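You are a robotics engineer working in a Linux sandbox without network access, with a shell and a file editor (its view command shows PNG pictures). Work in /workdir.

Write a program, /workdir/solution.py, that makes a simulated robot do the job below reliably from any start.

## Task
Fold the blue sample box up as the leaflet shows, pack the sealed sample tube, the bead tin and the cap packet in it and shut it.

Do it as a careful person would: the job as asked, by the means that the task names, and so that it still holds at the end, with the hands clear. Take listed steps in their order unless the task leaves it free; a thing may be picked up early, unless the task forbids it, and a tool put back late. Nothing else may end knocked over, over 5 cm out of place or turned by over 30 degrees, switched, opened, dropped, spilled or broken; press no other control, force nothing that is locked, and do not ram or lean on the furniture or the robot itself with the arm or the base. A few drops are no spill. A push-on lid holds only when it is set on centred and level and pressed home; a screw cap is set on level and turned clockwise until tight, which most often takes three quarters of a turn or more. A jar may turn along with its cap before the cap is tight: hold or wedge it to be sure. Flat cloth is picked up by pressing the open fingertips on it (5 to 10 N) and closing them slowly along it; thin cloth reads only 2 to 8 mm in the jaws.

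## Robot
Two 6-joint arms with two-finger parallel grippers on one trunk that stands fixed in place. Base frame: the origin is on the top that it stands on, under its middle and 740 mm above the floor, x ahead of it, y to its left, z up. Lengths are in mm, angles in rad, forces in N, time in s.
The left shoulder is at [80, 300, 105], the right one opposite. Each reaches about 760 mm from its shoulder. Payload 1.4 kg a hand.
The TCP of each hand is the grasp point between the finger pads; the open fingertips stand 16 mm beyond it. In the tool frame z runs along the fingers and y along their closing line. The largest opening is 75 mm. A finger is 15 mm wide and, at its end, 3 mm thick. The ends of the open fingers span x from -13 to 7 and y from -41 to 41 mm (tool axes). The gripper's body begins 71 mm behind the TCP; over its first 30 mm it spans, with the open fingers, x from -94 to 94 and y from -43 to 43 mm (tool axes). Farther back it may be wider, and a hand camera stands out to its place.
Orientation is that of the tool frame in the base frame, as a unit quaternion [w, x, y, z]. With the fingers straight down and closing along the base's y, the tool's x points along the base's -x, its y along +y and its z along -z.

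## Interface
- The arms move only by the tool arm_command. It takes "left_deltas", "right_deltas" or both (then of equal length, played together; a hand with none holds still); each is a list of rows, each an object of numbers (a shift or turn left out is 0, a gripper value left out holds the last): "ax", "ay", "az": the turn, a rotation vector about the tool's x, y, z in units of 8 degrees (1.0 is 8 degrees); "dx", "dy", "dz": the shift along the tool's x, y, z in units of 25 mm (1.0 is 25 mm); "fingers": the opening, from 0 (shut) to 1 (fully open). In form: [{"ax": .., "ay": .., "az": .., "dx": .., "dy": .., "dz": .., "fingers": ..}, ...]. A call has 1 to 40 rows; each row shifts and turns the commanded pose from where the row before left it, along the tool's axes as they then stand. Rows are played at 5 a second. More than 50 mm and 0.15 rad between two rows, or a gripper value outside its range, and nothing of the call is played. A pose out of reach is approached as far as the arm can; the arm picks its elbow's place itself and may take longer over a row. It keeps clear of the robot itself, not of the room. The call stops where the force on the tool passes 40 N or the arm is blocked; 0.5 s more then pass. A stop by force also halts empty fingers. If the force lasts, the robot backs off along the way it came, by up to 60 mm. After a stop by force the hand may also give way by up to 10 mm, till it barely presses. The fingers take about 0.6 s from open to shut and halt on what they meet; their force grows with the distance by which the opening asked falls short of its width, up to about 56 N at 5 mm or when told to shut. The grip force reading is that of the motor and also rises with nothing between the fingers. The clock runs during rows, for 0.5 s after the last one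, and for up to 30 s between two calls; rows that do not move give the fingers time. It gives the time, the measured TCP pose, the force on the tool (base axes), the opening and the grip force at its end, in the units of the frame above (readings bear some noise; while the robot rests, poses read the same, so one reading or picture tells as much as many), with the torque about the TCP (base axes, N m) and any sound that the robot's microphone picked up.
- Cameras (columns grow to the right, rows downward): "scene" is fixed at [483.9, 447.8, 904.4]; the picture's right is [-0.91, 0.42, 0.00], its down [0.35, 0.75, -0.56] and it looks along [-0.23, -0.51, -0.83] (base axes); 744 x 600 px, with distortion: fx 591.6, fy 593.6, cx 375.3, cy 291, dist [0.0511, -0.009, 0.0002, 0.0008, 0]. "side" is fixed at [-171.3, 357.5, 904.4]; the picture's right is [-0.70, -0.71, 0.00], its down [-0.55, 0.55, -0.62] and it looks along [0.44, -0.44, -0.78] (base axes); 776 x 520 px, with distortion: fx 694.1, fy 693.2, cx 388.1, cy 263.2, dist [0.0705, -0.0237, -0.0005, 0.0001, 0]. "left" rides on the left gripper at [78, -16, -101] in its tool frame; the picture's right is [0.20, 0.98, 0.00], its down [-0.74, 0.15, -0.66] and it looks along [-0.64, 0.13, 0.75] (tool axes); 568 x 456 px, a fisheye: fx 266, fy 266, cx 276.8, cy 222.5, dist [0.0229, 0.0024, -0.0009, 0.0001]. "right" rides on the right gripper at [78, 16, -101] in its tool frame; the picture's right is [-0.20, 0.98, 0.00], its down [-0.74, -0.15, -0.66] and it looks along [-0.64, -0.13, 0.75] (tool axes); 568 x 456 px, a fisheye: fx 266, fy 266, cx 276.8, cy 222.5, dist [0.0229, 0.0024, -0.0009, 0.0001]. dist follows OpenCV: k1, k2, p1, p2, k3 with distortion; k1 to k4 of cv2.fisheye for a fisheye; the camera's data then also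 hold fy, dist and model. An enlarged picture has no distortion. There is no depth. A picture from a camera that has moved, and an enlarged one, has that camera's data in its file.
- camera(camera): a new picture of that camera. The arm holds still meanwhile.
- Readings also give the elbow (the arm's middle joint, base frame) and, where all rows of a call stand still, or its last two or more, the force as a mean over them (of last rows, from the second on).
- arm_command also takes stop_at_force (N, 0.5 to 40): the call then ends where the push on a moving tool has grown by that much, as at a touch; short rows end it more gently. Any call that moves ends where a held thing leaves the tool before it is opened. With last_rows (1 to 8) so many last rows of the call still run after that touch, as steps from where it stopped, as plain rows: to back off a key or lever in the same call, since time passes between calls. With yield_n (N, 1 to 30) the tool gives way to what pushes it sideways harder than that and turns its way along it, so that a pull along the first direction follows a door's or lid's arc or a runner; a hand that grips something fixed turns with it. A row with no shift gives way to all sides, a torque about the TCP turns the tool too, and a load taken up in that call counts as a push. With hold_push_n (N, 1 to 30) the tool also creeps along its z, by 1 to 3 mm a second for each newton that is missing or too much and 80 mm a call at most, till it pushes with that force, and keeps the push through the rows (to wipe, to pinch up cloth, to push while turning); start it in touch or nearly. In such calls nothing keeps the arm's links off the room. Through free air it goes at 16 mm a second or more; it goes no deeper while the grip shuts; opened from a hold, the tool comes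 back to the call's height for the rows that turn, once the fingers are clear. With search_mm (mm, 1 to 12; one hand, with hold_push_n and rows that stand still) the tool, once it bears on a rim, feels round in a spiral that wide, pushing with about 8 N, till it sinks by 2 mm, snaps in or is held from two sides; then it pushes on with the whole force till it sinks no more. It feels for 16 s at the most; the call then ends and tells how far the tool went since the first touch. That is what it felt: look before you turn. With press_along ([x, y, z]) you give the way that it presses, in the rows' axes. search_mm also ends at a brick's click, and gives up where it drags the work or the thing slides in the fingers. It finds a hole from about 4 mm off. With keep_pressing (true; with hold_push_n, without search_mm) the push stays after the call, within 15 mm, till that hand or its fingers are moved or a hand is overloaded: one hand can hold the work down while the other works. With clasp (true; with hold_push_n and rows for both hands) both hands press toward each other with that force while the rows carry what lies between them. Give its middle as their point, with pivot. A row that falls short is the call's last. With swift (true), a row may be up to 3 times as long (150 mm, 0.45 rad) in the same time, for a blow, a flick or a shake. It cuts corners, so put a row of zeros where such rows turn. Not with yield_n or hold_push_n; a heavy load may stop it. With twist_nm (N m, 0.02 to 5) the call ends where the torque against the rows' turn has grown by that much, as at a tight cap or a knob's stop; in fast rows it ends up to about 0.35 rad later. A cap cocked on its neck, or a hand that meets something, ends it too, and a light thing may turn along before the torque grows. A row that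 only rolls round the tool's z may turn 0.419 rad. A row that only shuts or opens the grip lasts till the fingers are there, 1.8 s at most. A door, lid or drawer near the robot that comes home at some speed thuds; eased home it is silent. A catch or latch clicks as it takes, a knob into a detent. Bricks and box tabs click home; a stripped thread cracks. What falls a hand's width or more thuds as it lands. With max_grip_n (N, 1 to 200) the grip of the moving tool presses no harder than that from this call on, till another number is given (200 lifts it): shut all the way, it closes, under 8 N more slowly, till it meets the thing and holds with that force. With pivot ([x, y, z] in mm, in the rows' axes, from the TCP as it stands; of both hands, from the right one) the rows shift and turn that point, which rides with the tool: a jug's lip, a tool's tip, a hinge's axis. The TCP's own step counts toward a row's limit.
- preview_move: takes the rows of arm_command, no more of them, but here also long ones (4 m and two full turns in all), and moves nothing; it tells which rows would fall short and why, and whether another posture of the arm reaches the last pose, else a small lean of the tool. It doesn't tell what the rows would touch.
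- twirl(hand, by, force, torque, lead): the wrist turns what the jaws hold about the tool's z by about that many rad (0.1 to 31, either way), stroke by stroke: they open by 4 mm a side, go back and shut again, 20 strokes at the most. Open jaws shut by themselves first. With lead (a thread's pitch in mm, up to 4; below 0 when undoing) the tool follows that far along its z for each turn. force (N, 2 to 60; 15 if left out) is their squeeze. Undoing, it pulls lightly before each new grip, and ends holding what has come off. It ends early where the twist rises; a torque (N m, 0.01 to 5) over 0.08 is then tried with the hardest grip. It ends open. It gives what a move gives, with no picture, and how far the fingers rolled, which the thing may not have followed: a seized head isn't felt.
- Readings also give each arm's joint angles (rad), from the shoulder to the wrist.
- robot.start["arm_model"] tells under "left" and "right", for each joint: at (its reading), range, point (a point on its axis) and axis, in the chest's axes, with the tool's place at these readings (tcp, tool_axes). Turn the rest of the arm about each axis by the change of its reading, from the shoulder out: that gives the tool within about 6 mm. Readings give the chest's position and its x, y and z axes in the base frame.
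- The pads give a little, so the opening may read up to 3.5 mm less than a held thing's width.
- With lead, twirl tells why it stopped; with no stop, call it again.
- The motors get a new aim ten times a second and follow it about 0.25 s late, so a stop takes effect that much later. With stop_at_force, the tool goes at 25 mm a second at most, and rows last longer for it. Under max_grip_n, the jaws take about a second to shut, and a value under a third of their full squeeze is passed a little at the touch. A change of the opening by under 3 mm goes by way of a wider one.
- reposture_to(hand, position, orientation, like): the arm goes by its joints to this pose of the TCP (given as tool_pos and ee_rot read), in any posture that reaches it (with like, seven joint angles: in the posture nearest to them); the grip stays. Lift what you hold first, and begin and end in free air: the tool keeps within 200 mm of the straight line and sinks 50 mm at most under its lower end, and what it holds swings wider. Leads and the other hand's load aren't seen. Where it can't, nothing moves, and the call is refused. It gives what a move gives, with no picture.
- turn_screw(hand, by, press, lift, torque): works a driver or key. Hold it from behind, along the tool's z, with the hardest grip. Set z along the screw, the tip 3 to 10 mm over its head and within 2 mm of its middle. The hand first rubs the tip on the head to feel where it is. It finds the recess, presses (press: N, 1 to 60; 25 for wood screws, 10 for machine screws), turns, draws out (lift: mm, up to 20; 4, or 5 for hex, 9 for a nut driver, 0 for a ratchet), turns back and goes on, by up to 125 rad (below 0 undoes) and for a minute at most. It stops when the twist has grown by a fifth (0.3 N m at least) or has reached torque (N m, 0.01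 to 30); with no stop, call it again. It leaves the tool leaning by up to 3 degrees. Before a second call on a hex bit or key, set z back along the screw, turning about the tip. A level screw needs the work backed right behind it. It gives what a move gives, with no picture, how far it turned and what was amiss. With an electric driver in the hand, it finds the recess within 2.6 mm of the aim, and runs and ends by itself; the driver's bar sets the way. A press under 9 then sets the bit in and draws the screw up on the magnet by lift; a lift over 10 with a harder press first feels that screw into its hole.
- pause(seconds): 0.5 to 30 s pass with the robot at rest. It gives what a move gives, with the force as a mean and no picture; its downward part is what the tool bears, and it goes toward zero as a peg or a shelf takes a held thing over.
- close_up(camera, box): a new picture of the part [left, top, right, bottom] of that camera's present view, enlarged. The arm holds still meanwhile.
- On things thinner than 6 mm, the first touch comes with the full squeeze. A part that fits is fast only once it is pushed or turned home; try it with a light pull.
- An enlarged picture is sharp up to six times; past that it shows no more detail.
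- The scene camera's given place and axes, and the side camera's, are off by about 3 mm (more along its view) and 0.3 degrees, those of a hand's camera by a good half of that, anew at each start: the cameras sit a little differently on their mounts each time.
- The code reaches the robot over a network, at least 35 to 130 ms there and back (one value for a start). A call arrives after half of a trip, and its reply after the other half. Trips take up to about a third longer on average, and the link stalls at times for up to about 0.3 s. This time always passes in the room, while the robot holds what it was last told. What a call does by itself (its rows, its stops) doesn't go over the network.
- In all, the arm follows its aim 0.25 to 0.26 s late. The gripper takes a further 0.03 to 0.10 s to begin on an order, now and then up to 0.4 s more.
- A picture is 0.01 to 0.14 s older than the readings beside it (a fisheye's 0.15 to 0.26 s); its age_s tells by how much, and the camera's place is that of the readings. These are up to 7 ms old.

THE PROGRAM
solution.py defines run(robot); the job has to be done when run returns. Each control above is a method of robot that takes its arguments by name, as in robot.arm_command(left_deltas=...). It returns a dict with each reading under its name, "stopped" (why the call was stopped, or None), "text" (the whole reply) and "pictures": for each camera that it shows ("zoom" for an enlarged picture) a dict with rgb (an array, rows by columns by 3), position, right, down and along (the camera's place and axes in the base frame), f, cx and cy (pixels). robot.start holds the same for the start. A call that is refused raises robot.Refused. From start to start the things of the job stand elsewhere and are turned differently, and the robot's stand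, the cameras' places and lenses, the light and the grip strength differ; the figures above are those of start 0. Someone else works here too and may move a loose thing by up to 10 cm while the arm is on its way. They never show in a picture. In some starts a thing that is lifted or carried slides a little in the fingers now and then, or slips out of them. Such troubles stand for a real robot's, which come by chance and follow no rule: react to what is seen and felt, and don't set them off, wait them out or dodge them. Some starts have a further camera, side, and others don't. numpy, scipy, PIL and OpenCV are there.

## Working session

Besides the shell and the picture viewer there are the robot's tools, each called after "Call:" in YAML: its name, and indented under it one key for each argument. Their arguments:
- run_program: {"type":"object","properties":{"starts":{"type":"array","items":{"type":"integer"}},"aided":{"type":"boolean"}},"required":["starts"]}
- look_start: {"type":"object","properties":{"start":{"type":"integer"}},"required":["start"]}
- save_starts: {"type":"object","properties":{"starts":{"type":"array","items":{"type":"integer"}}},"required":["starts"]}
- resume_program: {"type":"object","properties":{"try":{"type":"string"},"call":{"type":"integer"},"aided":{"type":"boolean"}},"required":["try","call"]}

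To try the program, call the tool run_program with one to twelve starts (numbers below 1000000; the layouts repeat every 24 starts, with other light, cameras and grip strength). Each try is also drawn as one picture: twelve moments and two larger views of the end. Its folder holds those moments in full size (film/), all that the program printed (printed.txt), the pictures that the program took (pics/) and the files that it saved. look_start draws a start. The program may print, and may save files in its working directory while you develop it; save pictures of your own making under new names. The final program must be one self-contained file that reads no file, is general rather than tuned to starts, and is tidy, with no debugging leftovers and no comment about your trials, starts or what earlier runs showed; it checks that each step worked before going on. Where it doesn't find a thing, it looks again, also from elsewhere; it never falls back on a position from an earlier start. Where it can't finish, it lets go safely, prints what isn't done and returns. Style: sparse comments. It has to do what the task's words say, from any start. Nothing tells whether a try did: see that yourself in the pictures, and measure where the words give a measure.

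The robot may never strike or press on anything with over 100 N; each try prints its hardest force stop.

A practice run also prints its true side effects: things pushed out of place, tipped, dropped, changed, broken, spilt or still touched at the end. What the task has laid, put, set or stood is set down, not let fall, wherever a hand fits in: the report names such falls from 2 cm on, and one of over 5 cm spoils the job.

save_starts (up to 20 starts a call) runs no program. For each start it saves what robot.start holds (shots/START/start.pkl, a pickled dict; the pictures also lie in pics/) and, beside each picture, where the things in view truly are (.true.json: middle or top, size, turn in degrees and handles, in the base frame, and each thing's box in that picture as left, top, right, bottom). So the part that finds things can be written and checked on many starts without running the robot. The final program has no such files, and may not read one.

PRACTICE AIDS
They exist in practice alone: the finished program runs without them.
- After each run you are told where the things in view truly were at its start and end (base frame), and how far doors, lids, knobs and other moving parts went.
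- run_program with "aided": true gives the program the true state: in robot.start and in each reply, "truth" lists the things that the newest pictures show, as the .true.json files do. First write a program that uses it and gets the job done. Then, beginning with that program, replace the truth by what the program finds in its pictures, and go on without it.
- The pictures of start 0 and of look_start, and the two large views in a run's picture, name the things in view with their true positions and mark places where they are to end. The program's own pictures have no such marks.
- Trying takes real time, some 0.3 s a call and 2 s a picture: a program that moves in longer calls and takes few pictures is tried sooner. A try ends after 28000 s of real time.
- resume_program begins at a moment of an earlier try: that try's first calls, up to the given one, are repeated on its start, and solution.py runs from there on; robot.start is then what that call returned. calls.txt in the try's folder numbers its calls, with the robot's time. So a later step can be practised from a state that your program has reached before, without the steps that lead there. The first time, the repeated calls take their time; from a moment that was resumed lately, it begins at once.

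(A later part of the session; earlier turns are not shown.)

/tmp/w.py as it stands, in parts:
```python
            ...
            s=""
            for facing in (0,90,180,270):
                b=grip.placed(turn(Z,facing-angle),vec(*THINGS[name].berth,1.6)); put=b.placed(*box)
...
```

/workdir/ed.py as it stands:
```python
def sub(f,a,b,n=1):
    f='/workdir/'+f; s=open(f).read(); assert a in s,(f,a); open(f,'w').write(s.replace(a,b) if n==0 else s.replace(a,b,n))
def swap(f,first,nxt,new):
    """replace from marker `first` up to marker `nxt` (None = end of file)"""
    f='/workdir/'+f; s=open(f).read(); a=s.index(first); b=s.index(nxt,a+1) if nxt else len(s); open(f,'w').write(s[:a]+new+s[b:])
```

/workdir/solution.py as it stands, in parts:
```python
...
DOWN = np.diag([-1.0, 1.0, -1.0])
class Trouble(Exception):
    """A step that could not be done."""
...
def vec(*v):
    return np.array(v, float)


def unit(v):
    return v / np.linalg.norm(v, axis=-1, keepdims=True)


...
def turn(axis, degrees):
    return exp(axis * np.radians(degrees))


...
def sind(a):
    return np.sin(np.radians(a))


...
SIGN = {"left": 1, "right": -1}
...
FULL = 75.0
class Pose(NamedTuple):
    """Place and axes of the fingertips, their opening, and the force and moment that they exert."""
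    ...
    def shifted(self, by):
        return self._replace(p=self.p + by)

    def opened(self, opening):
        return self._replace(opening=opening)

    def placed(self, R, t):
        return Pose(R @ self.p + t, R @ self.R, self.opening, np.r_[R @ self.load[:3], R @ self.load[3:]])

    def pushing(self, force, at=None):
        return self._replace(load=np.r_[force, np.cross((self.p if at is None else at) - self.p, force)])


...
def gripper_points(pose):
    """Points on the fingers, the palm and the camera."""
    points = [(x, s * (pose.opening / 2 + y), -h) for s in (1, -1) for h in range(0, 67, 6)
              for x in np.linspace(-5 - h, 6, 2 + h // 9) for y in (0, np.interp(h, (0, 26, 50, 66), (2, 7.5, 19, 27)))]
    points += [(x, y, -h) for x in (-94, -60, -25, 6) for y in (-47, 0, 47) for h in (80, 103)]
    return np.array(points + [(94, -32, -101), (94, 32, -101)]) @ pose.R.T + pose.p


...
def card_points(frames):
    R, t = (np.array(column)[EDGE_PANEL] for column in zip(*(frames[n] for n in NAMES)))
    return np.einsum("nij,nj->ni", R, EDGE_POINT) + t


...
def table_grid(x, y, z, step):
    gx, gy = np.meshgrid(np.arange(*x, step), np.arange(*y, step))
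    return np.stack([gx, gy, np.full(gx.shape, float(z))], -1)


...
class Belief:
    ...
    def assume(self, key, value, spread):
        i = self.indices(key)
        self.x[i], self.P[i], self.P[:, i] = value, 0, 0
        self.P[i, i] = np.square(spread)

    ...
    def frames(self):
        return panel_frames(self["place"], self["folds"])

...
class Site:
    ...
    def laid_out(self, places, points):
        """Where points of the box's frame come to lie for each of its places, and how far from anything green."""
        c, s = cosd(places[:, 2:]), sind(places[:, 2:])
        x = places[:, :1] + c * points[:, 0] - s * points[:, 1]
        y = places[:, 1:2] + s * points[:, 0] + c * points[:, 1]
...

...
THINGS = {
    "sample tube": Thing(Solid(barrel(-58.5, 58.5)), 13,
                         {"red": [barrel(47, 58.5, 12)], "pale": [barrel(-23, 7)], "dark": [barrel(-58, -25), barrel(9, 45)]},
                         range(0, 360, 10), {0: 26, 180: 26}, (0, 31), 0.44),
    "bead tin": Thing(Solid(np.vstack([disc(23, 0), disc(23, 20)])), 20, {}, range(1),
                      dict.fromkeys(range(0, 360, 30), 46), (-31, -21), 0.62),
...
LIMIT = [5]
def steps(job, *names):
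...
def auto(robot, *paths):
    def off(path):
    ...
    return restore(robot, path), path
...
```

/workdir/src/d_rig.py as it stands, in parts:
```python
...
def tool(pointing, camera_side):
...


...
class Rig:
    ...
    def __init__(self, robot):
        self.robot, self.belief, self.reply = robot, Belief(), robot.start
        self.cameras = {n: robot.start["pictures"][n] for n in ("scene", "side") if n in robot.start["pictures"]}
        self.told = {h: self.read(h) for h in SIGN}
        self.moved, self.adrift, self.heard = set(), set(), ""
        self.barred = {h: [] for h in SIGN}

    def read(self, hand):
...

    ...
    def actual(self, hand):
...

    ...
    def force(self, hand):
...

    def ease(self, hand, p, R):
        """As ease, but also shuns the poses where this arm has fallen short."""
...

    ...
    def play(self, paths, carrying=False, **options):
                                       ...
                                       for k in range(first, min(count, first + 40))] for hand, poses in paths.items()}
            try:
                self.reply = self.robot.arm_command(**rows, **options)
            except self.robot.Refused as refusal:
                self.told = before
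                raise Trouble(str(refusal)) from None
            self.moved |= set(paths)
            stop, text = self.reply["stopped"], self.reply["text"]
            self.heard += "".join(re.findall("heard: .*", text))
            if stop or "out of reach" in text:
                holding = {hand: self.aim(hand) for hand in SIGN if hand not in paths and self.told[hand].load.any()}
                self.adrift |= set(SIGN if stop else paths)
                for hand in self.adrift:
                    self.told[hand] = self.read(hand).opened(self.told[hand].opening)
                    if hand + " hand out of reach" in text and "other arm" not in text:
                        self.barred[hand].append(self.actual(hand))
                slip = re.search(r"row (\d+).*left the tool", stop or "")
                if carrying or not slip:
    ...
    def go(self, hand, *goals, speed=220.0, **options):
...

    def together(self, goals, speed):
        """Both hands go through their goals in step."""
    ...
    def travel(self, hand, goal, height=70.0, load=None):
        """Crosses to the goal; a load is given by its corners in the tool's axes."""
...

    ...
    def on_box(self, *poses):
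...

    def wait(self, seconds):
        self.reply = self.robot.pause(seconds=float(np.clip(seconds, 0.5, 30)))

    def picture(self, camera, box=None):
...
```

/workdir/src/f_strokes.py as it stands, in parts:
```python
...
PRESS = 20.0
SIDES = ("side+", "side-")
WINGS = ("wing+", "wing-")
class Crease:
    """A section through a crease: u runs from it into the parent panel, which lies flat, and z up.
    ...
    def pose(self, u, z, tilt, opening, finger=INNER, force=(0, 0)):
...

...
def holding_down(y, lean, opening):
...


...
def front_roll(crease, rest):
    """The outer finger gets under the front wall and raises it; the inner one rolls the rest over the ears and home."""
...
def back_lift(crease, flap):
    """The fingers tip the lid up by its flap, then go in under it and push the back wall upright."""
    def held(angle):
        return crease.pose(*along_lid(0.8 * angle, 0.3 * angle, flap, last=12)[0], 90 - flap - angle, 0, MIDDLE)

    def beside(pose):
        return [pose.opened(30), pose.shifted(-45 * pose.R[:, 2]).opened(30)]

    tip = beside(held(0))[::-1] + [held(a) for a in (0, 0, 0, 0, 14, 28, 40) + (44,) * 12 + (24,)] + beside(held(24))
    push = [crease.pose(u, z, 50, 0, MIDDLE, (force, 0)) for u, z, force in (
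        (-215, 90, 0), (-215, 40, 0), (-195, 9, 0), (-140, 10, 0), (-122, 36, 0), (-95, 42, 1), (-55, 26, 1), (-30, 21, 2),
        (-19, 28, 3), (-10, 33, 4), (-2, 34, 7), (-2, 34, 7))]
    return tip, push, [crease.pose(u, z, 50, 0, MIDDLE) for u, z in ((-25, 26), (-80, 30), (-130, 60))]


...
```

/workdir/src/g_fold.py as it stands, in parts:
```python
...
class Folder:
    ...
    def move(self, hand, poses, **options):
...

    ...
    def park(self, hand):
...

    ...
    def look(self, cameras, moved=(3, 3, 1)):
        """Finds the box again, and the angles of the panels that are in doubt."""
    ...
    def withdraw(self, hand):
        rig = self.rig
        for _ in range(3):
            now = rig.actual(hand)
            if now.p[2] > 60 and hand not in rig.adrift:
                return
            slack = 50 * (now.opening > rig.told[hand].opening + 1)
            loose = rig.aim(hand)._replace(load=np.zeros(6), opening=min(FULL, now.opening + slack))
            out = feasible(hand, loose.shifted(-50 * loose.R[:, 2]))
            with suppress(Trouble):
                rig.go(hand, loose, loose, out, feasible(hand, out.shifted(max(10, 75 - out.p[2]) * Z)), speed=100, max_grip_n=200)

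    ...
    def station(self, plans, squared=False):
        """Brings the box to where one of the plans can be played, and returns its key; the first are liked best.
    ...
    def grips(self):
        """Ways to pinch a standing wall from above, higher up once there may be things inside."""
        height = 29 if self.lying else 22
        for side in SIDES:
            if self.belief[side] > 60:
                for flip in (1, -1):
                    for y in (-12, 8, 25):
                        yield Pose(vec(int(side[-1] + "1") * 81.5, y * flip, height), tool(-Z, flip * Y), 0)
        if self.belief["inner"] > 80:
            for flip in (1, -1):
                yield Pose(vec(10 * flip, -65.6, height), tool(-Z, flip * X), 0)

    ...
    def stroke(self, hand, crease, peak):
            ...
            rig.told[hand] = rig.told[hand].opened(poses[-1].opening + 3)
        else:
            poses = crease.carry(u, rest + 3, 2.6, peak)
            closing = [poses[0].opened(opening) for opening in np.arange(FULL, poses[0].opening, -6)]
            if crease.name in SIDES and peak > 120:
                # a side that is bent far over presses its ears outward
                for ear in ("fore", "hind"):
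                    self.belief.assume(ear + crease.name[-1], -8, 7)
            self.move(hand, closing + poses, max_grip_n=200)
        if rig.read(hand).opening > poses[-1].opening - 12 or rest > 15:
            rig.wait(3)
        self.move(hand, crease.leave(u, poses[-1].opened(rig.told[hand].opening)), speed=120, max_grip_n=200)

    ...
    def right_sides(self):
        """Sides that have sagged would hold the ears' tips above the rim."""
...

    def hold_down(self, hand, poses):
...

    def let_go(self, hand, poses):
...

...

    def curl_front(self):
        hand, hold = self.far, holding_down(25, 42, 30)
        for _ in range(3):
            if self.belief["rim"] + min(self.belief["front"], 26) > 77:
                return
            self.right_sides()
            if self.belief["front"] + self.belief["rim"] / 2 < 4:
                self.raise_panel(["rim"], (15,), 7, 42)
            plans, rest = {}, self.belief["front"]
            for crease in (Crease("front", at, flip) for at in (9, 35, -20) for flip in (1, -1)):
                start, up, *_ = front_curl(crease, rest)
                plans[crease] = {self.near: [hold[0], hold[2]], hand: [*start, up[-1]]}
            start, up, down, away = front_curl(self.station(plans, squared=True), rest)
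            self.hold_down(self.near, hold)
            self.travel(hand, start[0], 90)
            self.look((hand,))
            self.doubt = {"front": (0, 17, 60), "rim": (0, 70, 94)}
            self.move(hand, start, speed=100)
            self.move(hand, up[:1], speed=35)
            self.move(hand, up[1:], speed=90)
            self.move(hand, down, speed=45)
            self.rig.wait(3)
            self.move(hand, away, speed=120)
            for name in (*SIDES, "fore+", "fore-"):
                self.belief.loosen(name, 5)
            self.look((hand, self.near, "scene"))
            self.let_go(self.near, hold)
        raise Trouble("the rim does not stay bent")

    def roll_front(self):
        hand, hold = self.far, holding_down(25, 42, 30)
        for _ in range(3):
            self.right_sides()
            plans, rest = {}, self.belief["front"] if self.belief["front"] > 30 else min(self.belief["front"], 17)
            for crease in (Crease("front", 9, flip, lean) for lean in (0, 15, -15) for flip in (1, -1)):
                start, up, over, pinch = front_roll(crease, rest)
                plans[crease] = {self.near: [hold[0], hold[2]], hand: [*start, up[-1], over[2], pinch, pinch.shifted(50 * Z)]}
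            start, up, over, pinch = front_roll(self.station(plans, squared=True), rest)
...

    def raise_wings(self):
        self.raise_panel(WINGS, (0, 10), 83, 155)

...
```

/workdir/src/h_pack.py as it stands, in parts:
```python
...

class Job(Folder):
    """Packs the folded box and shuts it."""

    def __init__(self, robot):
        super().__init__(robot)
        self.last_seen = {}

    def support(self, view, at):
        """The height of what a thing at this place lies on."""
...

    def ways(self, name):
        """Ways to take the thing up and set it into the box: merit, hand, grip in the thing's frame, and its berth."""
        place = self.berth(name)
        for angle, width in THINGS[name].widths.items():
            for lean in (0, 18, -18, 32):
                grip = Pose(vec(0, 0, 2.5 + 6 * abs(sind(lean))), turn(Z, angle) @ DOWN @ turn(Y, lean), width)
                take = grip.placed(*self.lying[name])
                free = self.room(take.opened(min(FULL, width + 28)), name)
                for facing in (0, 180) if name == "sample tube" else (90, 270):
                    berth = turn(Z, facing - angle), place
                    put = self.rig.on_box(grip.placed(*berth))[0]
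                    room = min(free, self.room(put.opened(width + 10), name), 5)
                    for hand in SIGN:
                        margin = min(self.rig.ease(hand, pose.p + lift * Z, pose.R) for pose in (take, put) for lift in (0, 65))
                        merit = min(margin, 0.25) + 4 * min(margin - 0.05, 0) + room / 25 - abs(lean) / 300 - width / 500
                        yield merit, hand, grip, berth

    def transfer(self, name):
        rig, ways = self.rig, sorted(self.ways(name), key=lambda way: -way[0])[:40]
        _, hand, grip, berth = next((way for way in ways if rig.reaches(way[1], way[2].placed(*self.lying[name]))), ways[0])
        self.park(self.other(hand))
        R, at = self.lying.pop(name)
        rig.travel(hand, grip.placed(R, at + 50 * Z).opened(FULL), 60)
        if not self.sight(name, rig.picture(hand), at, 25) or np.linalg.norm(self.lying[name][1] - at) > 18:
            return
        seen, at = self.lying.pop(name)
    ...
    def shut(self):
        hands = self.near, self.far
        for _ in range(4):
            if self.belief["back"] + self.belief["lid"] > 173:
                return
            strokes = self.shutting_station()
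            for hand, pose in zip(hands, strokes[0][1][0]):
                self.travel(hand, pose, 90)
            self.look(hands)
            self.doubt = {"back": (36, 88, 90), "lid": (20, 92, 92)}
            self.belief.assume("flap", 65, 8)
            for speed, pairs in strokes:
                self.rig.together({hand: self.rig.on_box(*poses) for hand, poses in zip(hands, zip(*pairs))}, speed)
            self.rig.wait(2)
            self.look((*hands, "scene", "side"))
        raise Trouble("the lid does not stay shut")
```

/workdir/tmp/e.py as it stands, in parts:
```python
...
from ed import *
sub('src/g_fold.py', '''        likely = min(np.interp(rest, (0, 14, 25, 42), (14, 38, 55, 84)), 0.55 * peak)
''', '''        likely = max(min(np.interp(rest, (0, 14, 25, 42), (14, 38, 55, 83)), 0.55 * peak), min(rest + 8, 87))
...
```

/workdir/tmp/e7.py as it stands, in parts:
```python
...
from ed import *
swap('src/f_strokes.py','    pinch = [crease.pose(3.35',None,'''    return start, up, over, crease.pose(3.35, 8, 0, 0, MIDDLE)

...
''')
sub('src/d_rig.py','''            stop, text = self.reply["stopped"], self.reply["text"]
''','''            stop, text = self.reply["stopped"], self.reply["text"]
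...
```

```bash
cd /workdir && cp -r src src_080 && python3 - <<'E'
from ed import *
# --- curl
sub("src/g_fold.py", '''        for _ in range(3):
            if self.belief["rim"] + min(self.belief["front"], 26) > 77:
                return
            self.right_sides()
''', '''        for attempt in range(4):
            if self.belief["rim"] > 60 and self.belief["front"] < 29 or attempt > 1 and self.belief["rim"] > 50:
                return
            self.right_sides()
''')
sub("src/g_fold.py", '''            self.move(hand, down, speed=45)
''', '''            self.draw_along(hand, down)
''')
sub("src/g_fold.py", '''    def curl_front(self):''', '''    def draw_along(self, hand, poses):
        """Follows the poses no faster than the card lets the finger, pulling harder where it sticks."""
        poses, pull, last = self.rig.on_box(*poses), 0, -np.inf
        way = unit((poses[-1].p - poses[0].p) * (1, 1, 0))
        for _ in range(16):
            now = self.rig.actual(hand).p @ way
            pull = 0 if now > last + 9 else min(pull + 4 * (now < last + 4), 16)
            ahead = [pose for pose in poses if pose.p @ way > now + 6]
            goal, last = (ahead or poses[-1:])[0], now
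            self.rig.go(hand, goal._replace(load=goal.load + np.r_[pull * way, 0, 0, 0]), speed=45)
            if not ahead:
                return

    def curl_front(self):''')
# --- roll
swap("src/g_fold.py", "    def roll_front(self):", "    def raise_wings", '''    def roll_over(self):
        hand, hold = self.far, holding_down(25, 42, 30)
        self.right_sides()
        plans, rest = {}, self.belief["front"] if self.belief["front"] > 30 else min(self.belief["front"], 17)
        for crease in (Crease("front", 9, flip, lean) for lean in (0, 15, -15) for flip in (1, -1)):
            start, up, over, pinch = front_roll(crease, rest)
            plans[crease] = {self.near: [hold[0], hold[2]], hand: [*start, up[-1], over[2], pinch, pinch.shifted(50 * Z)]}
        start, up, over, pinch = front_roll(self.station(plans, squared=True), rest)
        self.hold_down(self.near, hold)
        self.travel(hand, start[0], 110)
        self.look((hand,))
        self.doubt = {"front": (5, 60, 89), "inner": (0, 50, 96)}
        self.move(hand, start, speed=100)
        self.move(hand, up, speed=70)
        self.move(hand, over, speed=60)
        # the tabs drop into their slots as the pinch eases
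        for opening in (9.2, 8.4, 10):
            if not self.rig.clicked:
                self.move(hand, [pinch.opened(5)] * 2 + [pinch] * 3 + [pinch.opened(opening)] * 5)
        self.move(hand, [pinch.opened(30)] * 2 + [pinch.opened(60)] * 2 + [pinch.opened(60).shifted(55 * Z)], speed=90)
        self.let_go(self.near, hold)

    def press_rim(self):
        """Drives tabs home that have only just entered their slots."""
        tops = [Pose(vec(0, -61.5, 47), tool(-Z, flip * Y), 60) for flip in (1, -1)]
        top = tops[self.station({k: {self.near: [top, top.shifted(35 * Z)]} for k, top in enumerate(tops)})]
        poses = [top.shifted(z * Z) for z in (35, 10, -3)] + [top.pushing(-PRESS * Z)]
        self.park(self.far)
        self.hold_down(self.near, poses)
        self.rig.wait(1)
        self.let_go(self.near, poses)

    def roll_front(self):
        for _ in range(5):
            if not self.rig.clicked:
                (self.press_rim if self.belief["front"] > 80 else self.roll_over)()
            if self.rig.clicked or self.belief["front"] > 80:
                self.doubt = {}
                for name, angle in dict.fromkeys(("front", "fore+", "fore-", *SIDES), 89.3).items() | {("rim", 84), ("inner", 95)}:
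                    self.belief.assume(name, angle, 0.7)
            if self.rig.clicked:
                return
            self.look((*SIGN, "scene", "side"))
        raise Trouble("the tabs do not click into their slots")

''')
sub("src/d_rig.py", '''self.moved, self.adrift, self.heard = set(), set(), ""''', '''self.moved, self.adrift, self.clicked = set(), set(), False''')
sub("src/d_rig.py", '''            self.heard += "".join(re.findall("heard: .*", text))
''', '''            self.listen()
''')
sub("src/d_rig.py", '''        self.reply = self.robot.pause(seconds=float(np.clip(seconds, 0.5, 30)))
''', '''        self.reply = self.robot.pause(seconds=seconds)
        self.listen()

    def listen(self):
        self.clicked |= bool(re.search("heard: .*click", self.reply["text"]))
''')
# --- wings
sub("src/g_fold.py", '''            self.move(hand, closing + poses, max_grip_n=200)
''', '''            self.move(hand, closing + poses, max_grip_n=200)
            if crease.name in WINGS:
                self.move(hand, [poses[-1].opened(poses[-1].opening - 9)] * 3, max_grip_n=12)
''')
sub("src/g_fold.py", '''                        yield Pose(vec(int(side[-1] + "1") * 81.5, y * flip, height), tool(-Z, flip * Y), 0)
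''', '''                        yield Pose(vec(out * 81.5, y * flip, height), turn(Y, 3 * out) @ tool(-Z, flip * Y), 0)
''')
sub("src/g_fold.py", '''        for side in SIDES:
            if self.belief[side] > 60:''', '''        for side, out in zip(SIDES, (1, -1)):
            if self.belief[side] > 60:''')
# --- back
sub("src/f_strokes.py", '''(-122, 36, 0), (-95, 42, 1), (-55, 26, 1), (-30, 21, 2),
        (-19, 28, 3), (-10, 33, 4), (-2, 34, 7), (-2, 34, 7))]''', '''(-122, 36, 0), (-98, 48, 1), (-76, 60, 1), (-62, 70, 1),
        (-50, 74, 1), (-45, 55, 1), (-39, 36, 1), (-29, 22, 2), (-19, 28, 3), (-10, 33, 4), (-2, 34, 7), (-2, 34, 7))]''')
# --- pack
swap("src/h_pack.py", "    def ways(self, name):", "    def transfer", '''    def lay_by(self, name):
        """A bare place on the table that both hands reach, in the box's frame."""
        floor, middle = self.belief.frames()["floor"]
        places = table_grid((240, 361), (-240, 241), -1.5, 10).reshape(-1, 3)
        others = np.vstack([card_points(self.belief.frames())[::4], *(at for _, at in self.lying.values())])
        apart = np.linalg.norm(places[:, None, :2] - others[:, :2], axis=2).min(1)
        clear = self.site.laid_out(places, np.zeros((1, 3)))[2][:, 0]
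        merits = np.minimum(clear, 70) + np.minimum(apart, 100) - np.linalg.norm(places - (300, 0, 0), axis=1) / 20
        return (places[merits.argmax()] - middle) @ floor

    def ways(self, name):
        """Ways to take the thing up and set it into the box, or else where it is easier to take from.

        Each has its merit, the hand, the grip in the thing's frame, and the thing's berth in the box's frame.
        """
        berths = [(facing, self.berth(name), 0) for facing in ((0, 180) if name == "sample tube" else (90, 270))]
        berths += product((0, 90, 180, 270), [self.lay_by(name)], [0.25])
        for (angle, width), lean in product(THINGS[name].widths.items(), (0, 18, -18, 32)):
            grip = Pose(vec(0, 0, 2.5 + 6 * abs(sind(lean))), turn(Z, angle) @ DOWN @ turn(Y, lean), width)
            take = grip.placed(*self.lying[name])
            free = min(self.room(take.opened(min(FULL, width + 28)), name), 5)
            for facing, place, detour in berths:
                berth = turn(Z, facing - angle), place
                low = grip.placed(*berth).opened(width + 10)
                put = self.rig.on_box(low)[0]
                room = free if detour else min(free, self.room(put, name), over_walls(low))
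                for hand in SIGN:
                    margin = min(self.rig.ease(hand, pose.p + lift * Z, pose.R) for pose in (take, put) for lift in (0, 65))
                    merit = min(margin, 0.25 - detour / 2) + 4 * min(margin - 0.05, 0) + room / 25 - abs(lean) / 300 - width / 500
                    yield merit - detour, hand, grip, berth

''')
sub("src/h_pack.py", '''class Job(Folder):''', '''def over_walls(pose):
    """How far a hand that reaches into the box stays above its walls."""
    x, y, z = gripper_points(pose).T
    return z[(np.abs(x) > 77) | (y < -60)].min(initial=99) - 42


class Job(Folder):''')
sub("src/h_pack.py", '''            for speed, pairs in strokes:
                self.rig.together({hand: self.rig.on_box(*poses) for hand, poses in zip(hands, zip(*pairs))}, speed)
''', '''            for stage, (speed, pairs) in enumerate(strokes):
                self.rig.together({hand: self.rig.on_box(*poses) for hand, poses in zip(hands, zip(*pairs))}, speed)
                if stage == 1 and self.rig.force(self.near)[2] > 14:
                    self.doubt = {"back": (36, 50, 70), "lid": (20, 28, 50)}
                    raise Trouble("a wing catches on a side")
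''')
E
cat > exp/r3.py <<'E'
def run(robot):
    job, path = auto(robot, "080_start54/turn_ears", "075_start44/curl_front")
    LIMIT[0] = 1
    with suppress(RuntimeError): steps(job, "curl_front", "roll_front")
E
./build.sh exp/r3.py; sed -i 's/for facing in (0,90,180,270)/for facing in (0,90,180,270)/' /tmp/w.py; cat > /tmp/w2.py <<'E'
exec(open('/workdir/solution.py').read().split("# ---------------------------------------------------------------- development aids")[0])
for name,th in THINGS.items():
  for angle,width in list(th.widths.items())[:1]:
    for lean in (0,18,-18,32):
        grip = Pose(vec(0, 0, 2.5 + 6 * abs(sind(lean))), turn(Z, angle) @ DOWN @ turn(Y, lean), width)
        print(name,lean,[ (f,round(over_walls(grip.placed(turn(Z,f-angle),vec(*th.berth,1.6)).opened(width+10)))) for f in (0,90,180,270)])
E
python3 /tmp/w2.py
```

```text
sample tube 0 [(0, 42), (90, 57), (180, 42), (270, 42)]
sample tube 18 [(0, 1), (90, 57), (180, 1), (270, 11)]
sample tube -18 [(0, 31), (90, 31), (180, 31), (270, 57)]
sample tube 32 [(0, -20), (90, 57), (180, -20), (270, -17)]
bead tin 0 [(0, -2), (90, 10), (180, -2), (270, -2)]
bead tin 18 [(0, -14), (90, -7), (180, -14), (270, -18)]
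bead tin -18 [(0, -4), (90, 8), (180, -4), (270, 8)]
bead tin 32 [(0, -26), (90, -22), (180, -26), (270, -28)]
cap packet 0 [(0, 4), (90, 16), (180, 4), (270, -2)]
cap packet 18 [(0, -14), (90, -3), (180, -11), (270, -18)]
cap packet -18 [(0, 2), (90, 13), (180, 2), (270, 13)]
cap packet 32 [(0, -28), (90, -20), (180, -24), (270, -28)]
```

```bash
cd /workdir && ls && wc -l src/*.py && cat build.sh && cat exp/f1.py && cat exp/r3.py && cat dev.py
```

```text
__pycache__
b.sh
build.sh
dev.py
ed.py
exp
k.sh
kin.py
lib0.py
o.sh
pics
q.sh
runs
s.sh
shots
solution.py
src
src_080
start0
tmp
tools.py
  215 src/a_kin.py
  165 src/b_box.py
  274 src/c_belief.py
  186 src/d_rig.py
   52 src/e_site.py
   94 src/e_things.py
  220 src/f_strokes.py
  506 src/g_fold.py
  188 src/h_pack.py
   15 src/z_run.py
 1915 total
#!/bin/bash
# usage: build.sh exp/file.py   (development build)
cd /workdir; cat src/[a-y]_*.py dev.py $1 > solution.py; python3 -m py_compile solution.py
def run(robot):
    job = begin(robot)
    try: steps(job, *ALL)
    except RuntimeError: return
    job.stand_clear()
    job.rig.pictures("scene")
    say("END", truth(job.rig, True))
def run(robot):
    job, path = auto(robot, "080_start54/turn_ears", "075_start44/curl_front")
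    LIMIT[0] = 1
    with suppress(RuntimeError): steps(job, "curl_front", "roll_front")


# ---------------------------------------------------------------- development aids
import pickle, time, sys
np.set_printoptions(precision=1, suppress=True, linewidth=200)
OUT = open("out.txt", "a", buffering=1)
def say(*a): print(*a, file=OUT)
SHORT = {"left side":"side-","right side":"side+","left front ear":"fore-","right front ear":"fore+","left back ear":"hind-","right back ear":"hind+","left lid wing":"wing-","right lid wing":"wing+","front wall":"front","wall top":"rim","inner wall":"inner","back wall":"back","lid":"lid","lid flap":"flap"}
LAST = {}
def truth(rig, every=False):
    s = ""
    for t in rig.reply.get("truth") or []:
        if t["name"] == "blue sample box":
            v = "box %g %g %g z%g t%g " % (*t["centre"][:2], t["yaw"], t["centre"][2], t["tilt"])
            if v != LAST.get("box") or every: s = v + s
            LAST["box"] = v
        if t["name"] in ("sealed sample tube", "bead tin", "cap packet"):
            v = "%s %s %g t%g " % (t["name"].split()[-1], inbox(rig, vec(*t["centre"])).round(), round(wrap(t["yaw"] - rig.belief["place"][2])), t["tilt"])
            k = (*t["centre"], t["yaw"])
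            if np.abs(np.subtract(k, LAST.setdefault(t["name"], k))).max() > 1.5: s += v; LAST[t["name"]] = k
        n = SHORT.get(t["name"][16:])
        if n and (abs(t["now"] - LAST.get(n, 0)) >= 1.5 or every and abs(t["now"]) > 1.5): s += "%s=%.0f " % (n, t["now"]); LAST[n] = t["now"]
    return s
def angle(rig, name):
    return next((t["now"] for t in rig.reply.get("truth") or [] if SHORT.get(t["name"][16:]) == name), np.nan)
def inbox(rig, p):
    F = rig.belief.frames()["floor"]; return (p - F[1]) @ F[0]
def show(rig, tag, *hands):
    s = "%5.1f #%d %s" % (rig.reply["clock"], rig.robot.n, tag)
    B = rig.belief.frames()["floor"][0]
    for h in hands:
        a, m = rig.actual(h), rig.aim(h)
        s += " |%s %s d%s r%s F%s o%.1f g%.0f" % (h[0], inbox(rig, a.p), (a.p - m.p) @ B, np.degrees(log(a.R @ m.R.T)) @ B, np.round(rig.force(h) @ B).astype(int), a.opening, rig.reply[h + "_finger_force"])
    extra = [l[:150] for l in rig.reply["text"].split("\n") if l and not l.startswith(("left_", "right_", "chest", "clock", "stops so far", "left joints", "right joints"))]
    say(" ".join(s.split()), truth(rig), extra or "")
TRAVEL = [0]
def caller(d=2):
    f = sys._getframe(d)
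    while f.f_code.co_name in ("go", "travel", "play", "move", "both", "together", "<lambda>"): f = f.f_back
    return "%s:%d" % (f.f_code.co_name, f.f_lineno)
_play, _update, _wait = Rig.play, Belief.update, Rig.wait
CUT = [0]
def play(rig, paths, **o):
    RIG[:] = [rig]; n = max(map(len, paths.values())); k = CUT[0] if CUT[0] and caller(2).split(":")[0] not in ("hold_down", "let_go", "park", "carry") and not TRAVEL[0] else n
    for first in range(0, n, k):
        try: _play(rig, {h: p[first:first + k] or p[-1:] for h, p in paths.items()}, **o)
        finally: show(rig, caller(), *paths)
def wait(rig, s):
    _wait(rig, s); show(rig, "wait")
RIG = []
def update(b, pics, tries=1, unsure=()):
    t0 = time.time(); n = _update(b, pics, tries, unsure); err = ""
    if RIG:
        for h in HINGES:
            e = b[h] - angle(RIG[0], h)
            if abs(e) > 4 and h not in unsure: err += " !%s %.0f(%.0f)" % (h, b[h], b[h] - e)
        for t in RIG[0].reply.get("truth") or []:
            if t["name"] == "blue sample box" and np.linalg.norm(b["place"][:2] - t["centre"][:2]) > 9: err += " !!place %s" % t["centre"][:2]
    say("   seen", ",".join(p["camera"][:2] for p in pics), "%.2f bare %.2f" % (n, b.bare(pics, unsure)), b["place"], err)
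    return n
Rig.play, Belief.update, Rig.wait = play, update, wait
def save(job, name):
    rig = job.rig
    pickle.dump((rig.belief.x, rig.belief.P, {h: tuple(t) for h, t in rig.told.items()}, {n: dict(c, rgb=c["rgb"].shape) for n, c in rig.cameras.items()},
                 {k: v for k, v in vars(job).items() if k not in ("rig", "belief", "site") and not callable(v)}, vars(job.site), rig.robot.n), open(name + ".pkl", "wb"))
    say("SAVED", name, "call", rig.robot.n, truth(rig, True))
class Counted:
    def __init__(self, robot): self.r, self.n, self.start = robot, 0, robot.start
    def __getattr__(self, k):
        f = getattr(self.r, k)
        if k == "Refused": return f
        def g(**a):
            self.n += 1
            return f(**a)
        return g
JOB = globals().get("Job", Folder)
def restore(robot, path, call=None, place=None, **angles):
    x, P, told, cams, extra, site, n = pickle.load(open("/workdir/runs/" + path + ".pkl", "rb"))
    robot = Counted(robot); robot.n = n; robot.start = dict(robot.pause(seconds=0.5), pictures={n: dict(c, rgb=np.zeros(c["rgb"], np.uint8)) for n, c in cams.items()})
    job = JOB(robot); rig = job.rig; rig.belief.x, rig.belief.P, rig.told = x, P, {h: Pose(*t) for h, t in told.items()}
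    vars(job).update(extra); job.site = Site.__new__(Site); vars(job.site).update(site)
    RIG[:] = [rig]; truth(rig)
    if call:
        robot.n = call + 1; rig.told = {h: rig.read(h) for h in SIGN}; rig.moved = set(SIGN)
    if place: rig.belief.assume("place", place, [5, 5, 2])
    for k, v in angles.items(): rig.belief.assume(k.replace("P", "+").replace("M", "-"), v, 1.5)
    return job
def begin(robot):
    job = JOB(Counted(robot)); RIG[:] = [job.rig]
    return job
ALL = ["survey", "raise_sides", "turn_ears", "curl_front", "roll_front", "raise_wings", "raise_flap", "raise_back", "pack", "shut"]
LIMIT = [5]
def steps(job, *names):
    for name in names:
        say("=====", name); fails = []
        def step():
            try: return getattr(job, name)()
            except Trouble as e:
                say("TROUBLE", name, str(e)[:150]); fails.append(e)
                if len(fails) >= LIMIT[0]: raise RuntimeError("giving up") from None
                raise
        job.persist(step); save(job, name)
_station, _scan = Folder.station, Belief.scan
def station(job, plans, squared=False):
    t0 = time.time(); k = _station(job, plans, squared)
    say("station", [(c.name, int(c.along[0] + c.along[1]), c.lean) if isinstance(c, Crease) else c for c in (k if isinstance(k, tuple) else [k])], "%.1fs" % (time.time() - t0), job.belief["place"], "margin %.2f" % job.reach(job.belief["place"][None], plans[k])[0], "crowd %.0f" % job.site.crowding(job.belief["place"][None], job.belief["folds"])[0])
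    return k
def scan(b, pics, spans):
    a = _scan(b, pics, spans); say("   scan", *["%s %.0f..%.0f -> %.0f true %.0f" % (n, s[0], s[2], v, angle(RIG[0], n)) for (n, s), v in zip(spans.items(), a)])
    return a
Folder.station, Belief.scan = station, scan
_find = find_thing
FULLN = {"sample tube": "sealed sample tube"}
def find_thing(name, view, around, span):
    r = _find(name, view, around, span)
    if span > 12: pickle.dump((name, ({k: v for k, v in view[0].items() if k not in ("blue", "grippers")}, *view[1:]), around, span, RIG[0].reply.get("truth")), open("find%03d_%s.pkl" % (RIG[0].robot.n, name[-3:]), "wb"))
    T = [t for t in RIG[0].reply.get("truth") or [] if t["name"] == FULLN.get(name, name)]
    if span == 12: say("   find", name, "%.2f" % r[0], r[1], r[2], "true", [(t["centre"], t["yaw"]) for t in T])
    return r
_look, _pictures = Folder.look, Rig.pictures
SHOT = []
def pictures(rig, *cams):
    SHOT[:] = _pictures(rig, *cams); return list(SHOT)
def look(job, cameras, moved=(3, 3, 1)):
    ranges = dict(job.doubt)
    x, P = job.belief.x.copy(), job.belief.P.copy()
    try: return _look(job, cameras, moved)
    finally: keep(job, x, P, moved, ranges)
def keep(job, x, P, moved, ranges):
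    pics = [{k: cv2.imencode(".png", v)[1] if k == "rgb" else {h: tuple(g) for h, g in v.items()} if k == "grippers" else v for k, v in p.items() if k != "blue"} for p in SHOT]
    pickle.dump((pics, x, P.astype(np.float32), moved, ranges, job.rig.reply.get("truth")), open("look%03d.pkl" % job.rig.robot.n, "wb"))
Folder.look, Rig.pictures = look, pictures
_travel = Rig.travel
def travel(rig, *a, **k):
    TRAVEL[0] = 1
    try: return _travel(rig, *a, **k)
    finally: TRAVEL[0] = 0
Rig.travel = travel
def auto(robot, *paths):
    def off(path):
        told = pickle.load(open("/workdir/runs/" + path + ".pkl", "rb"))[2]
        return sum(np.linalg.norm(told[h][0] - TIP * told[h][1][:, 2] - robot.start[h + "_tool_pos"]) for h in SIGN)
    path = min(paths, key=off); say("AUTO", path, [round(off(p)) for p in paths])
    return restore(robot, path), path
_reaches = Rig.reaches
def reaches(rig, hand, goal):
    r = _reaches(rig, hand, goal); say("   reaches", hand, goal.p, "margin %.2f" % rig.ease(hand, goal.p, goal.R), goal.R[:, 0], goal.R[:, 2], r); return r
Rig.reaches = reaches
```

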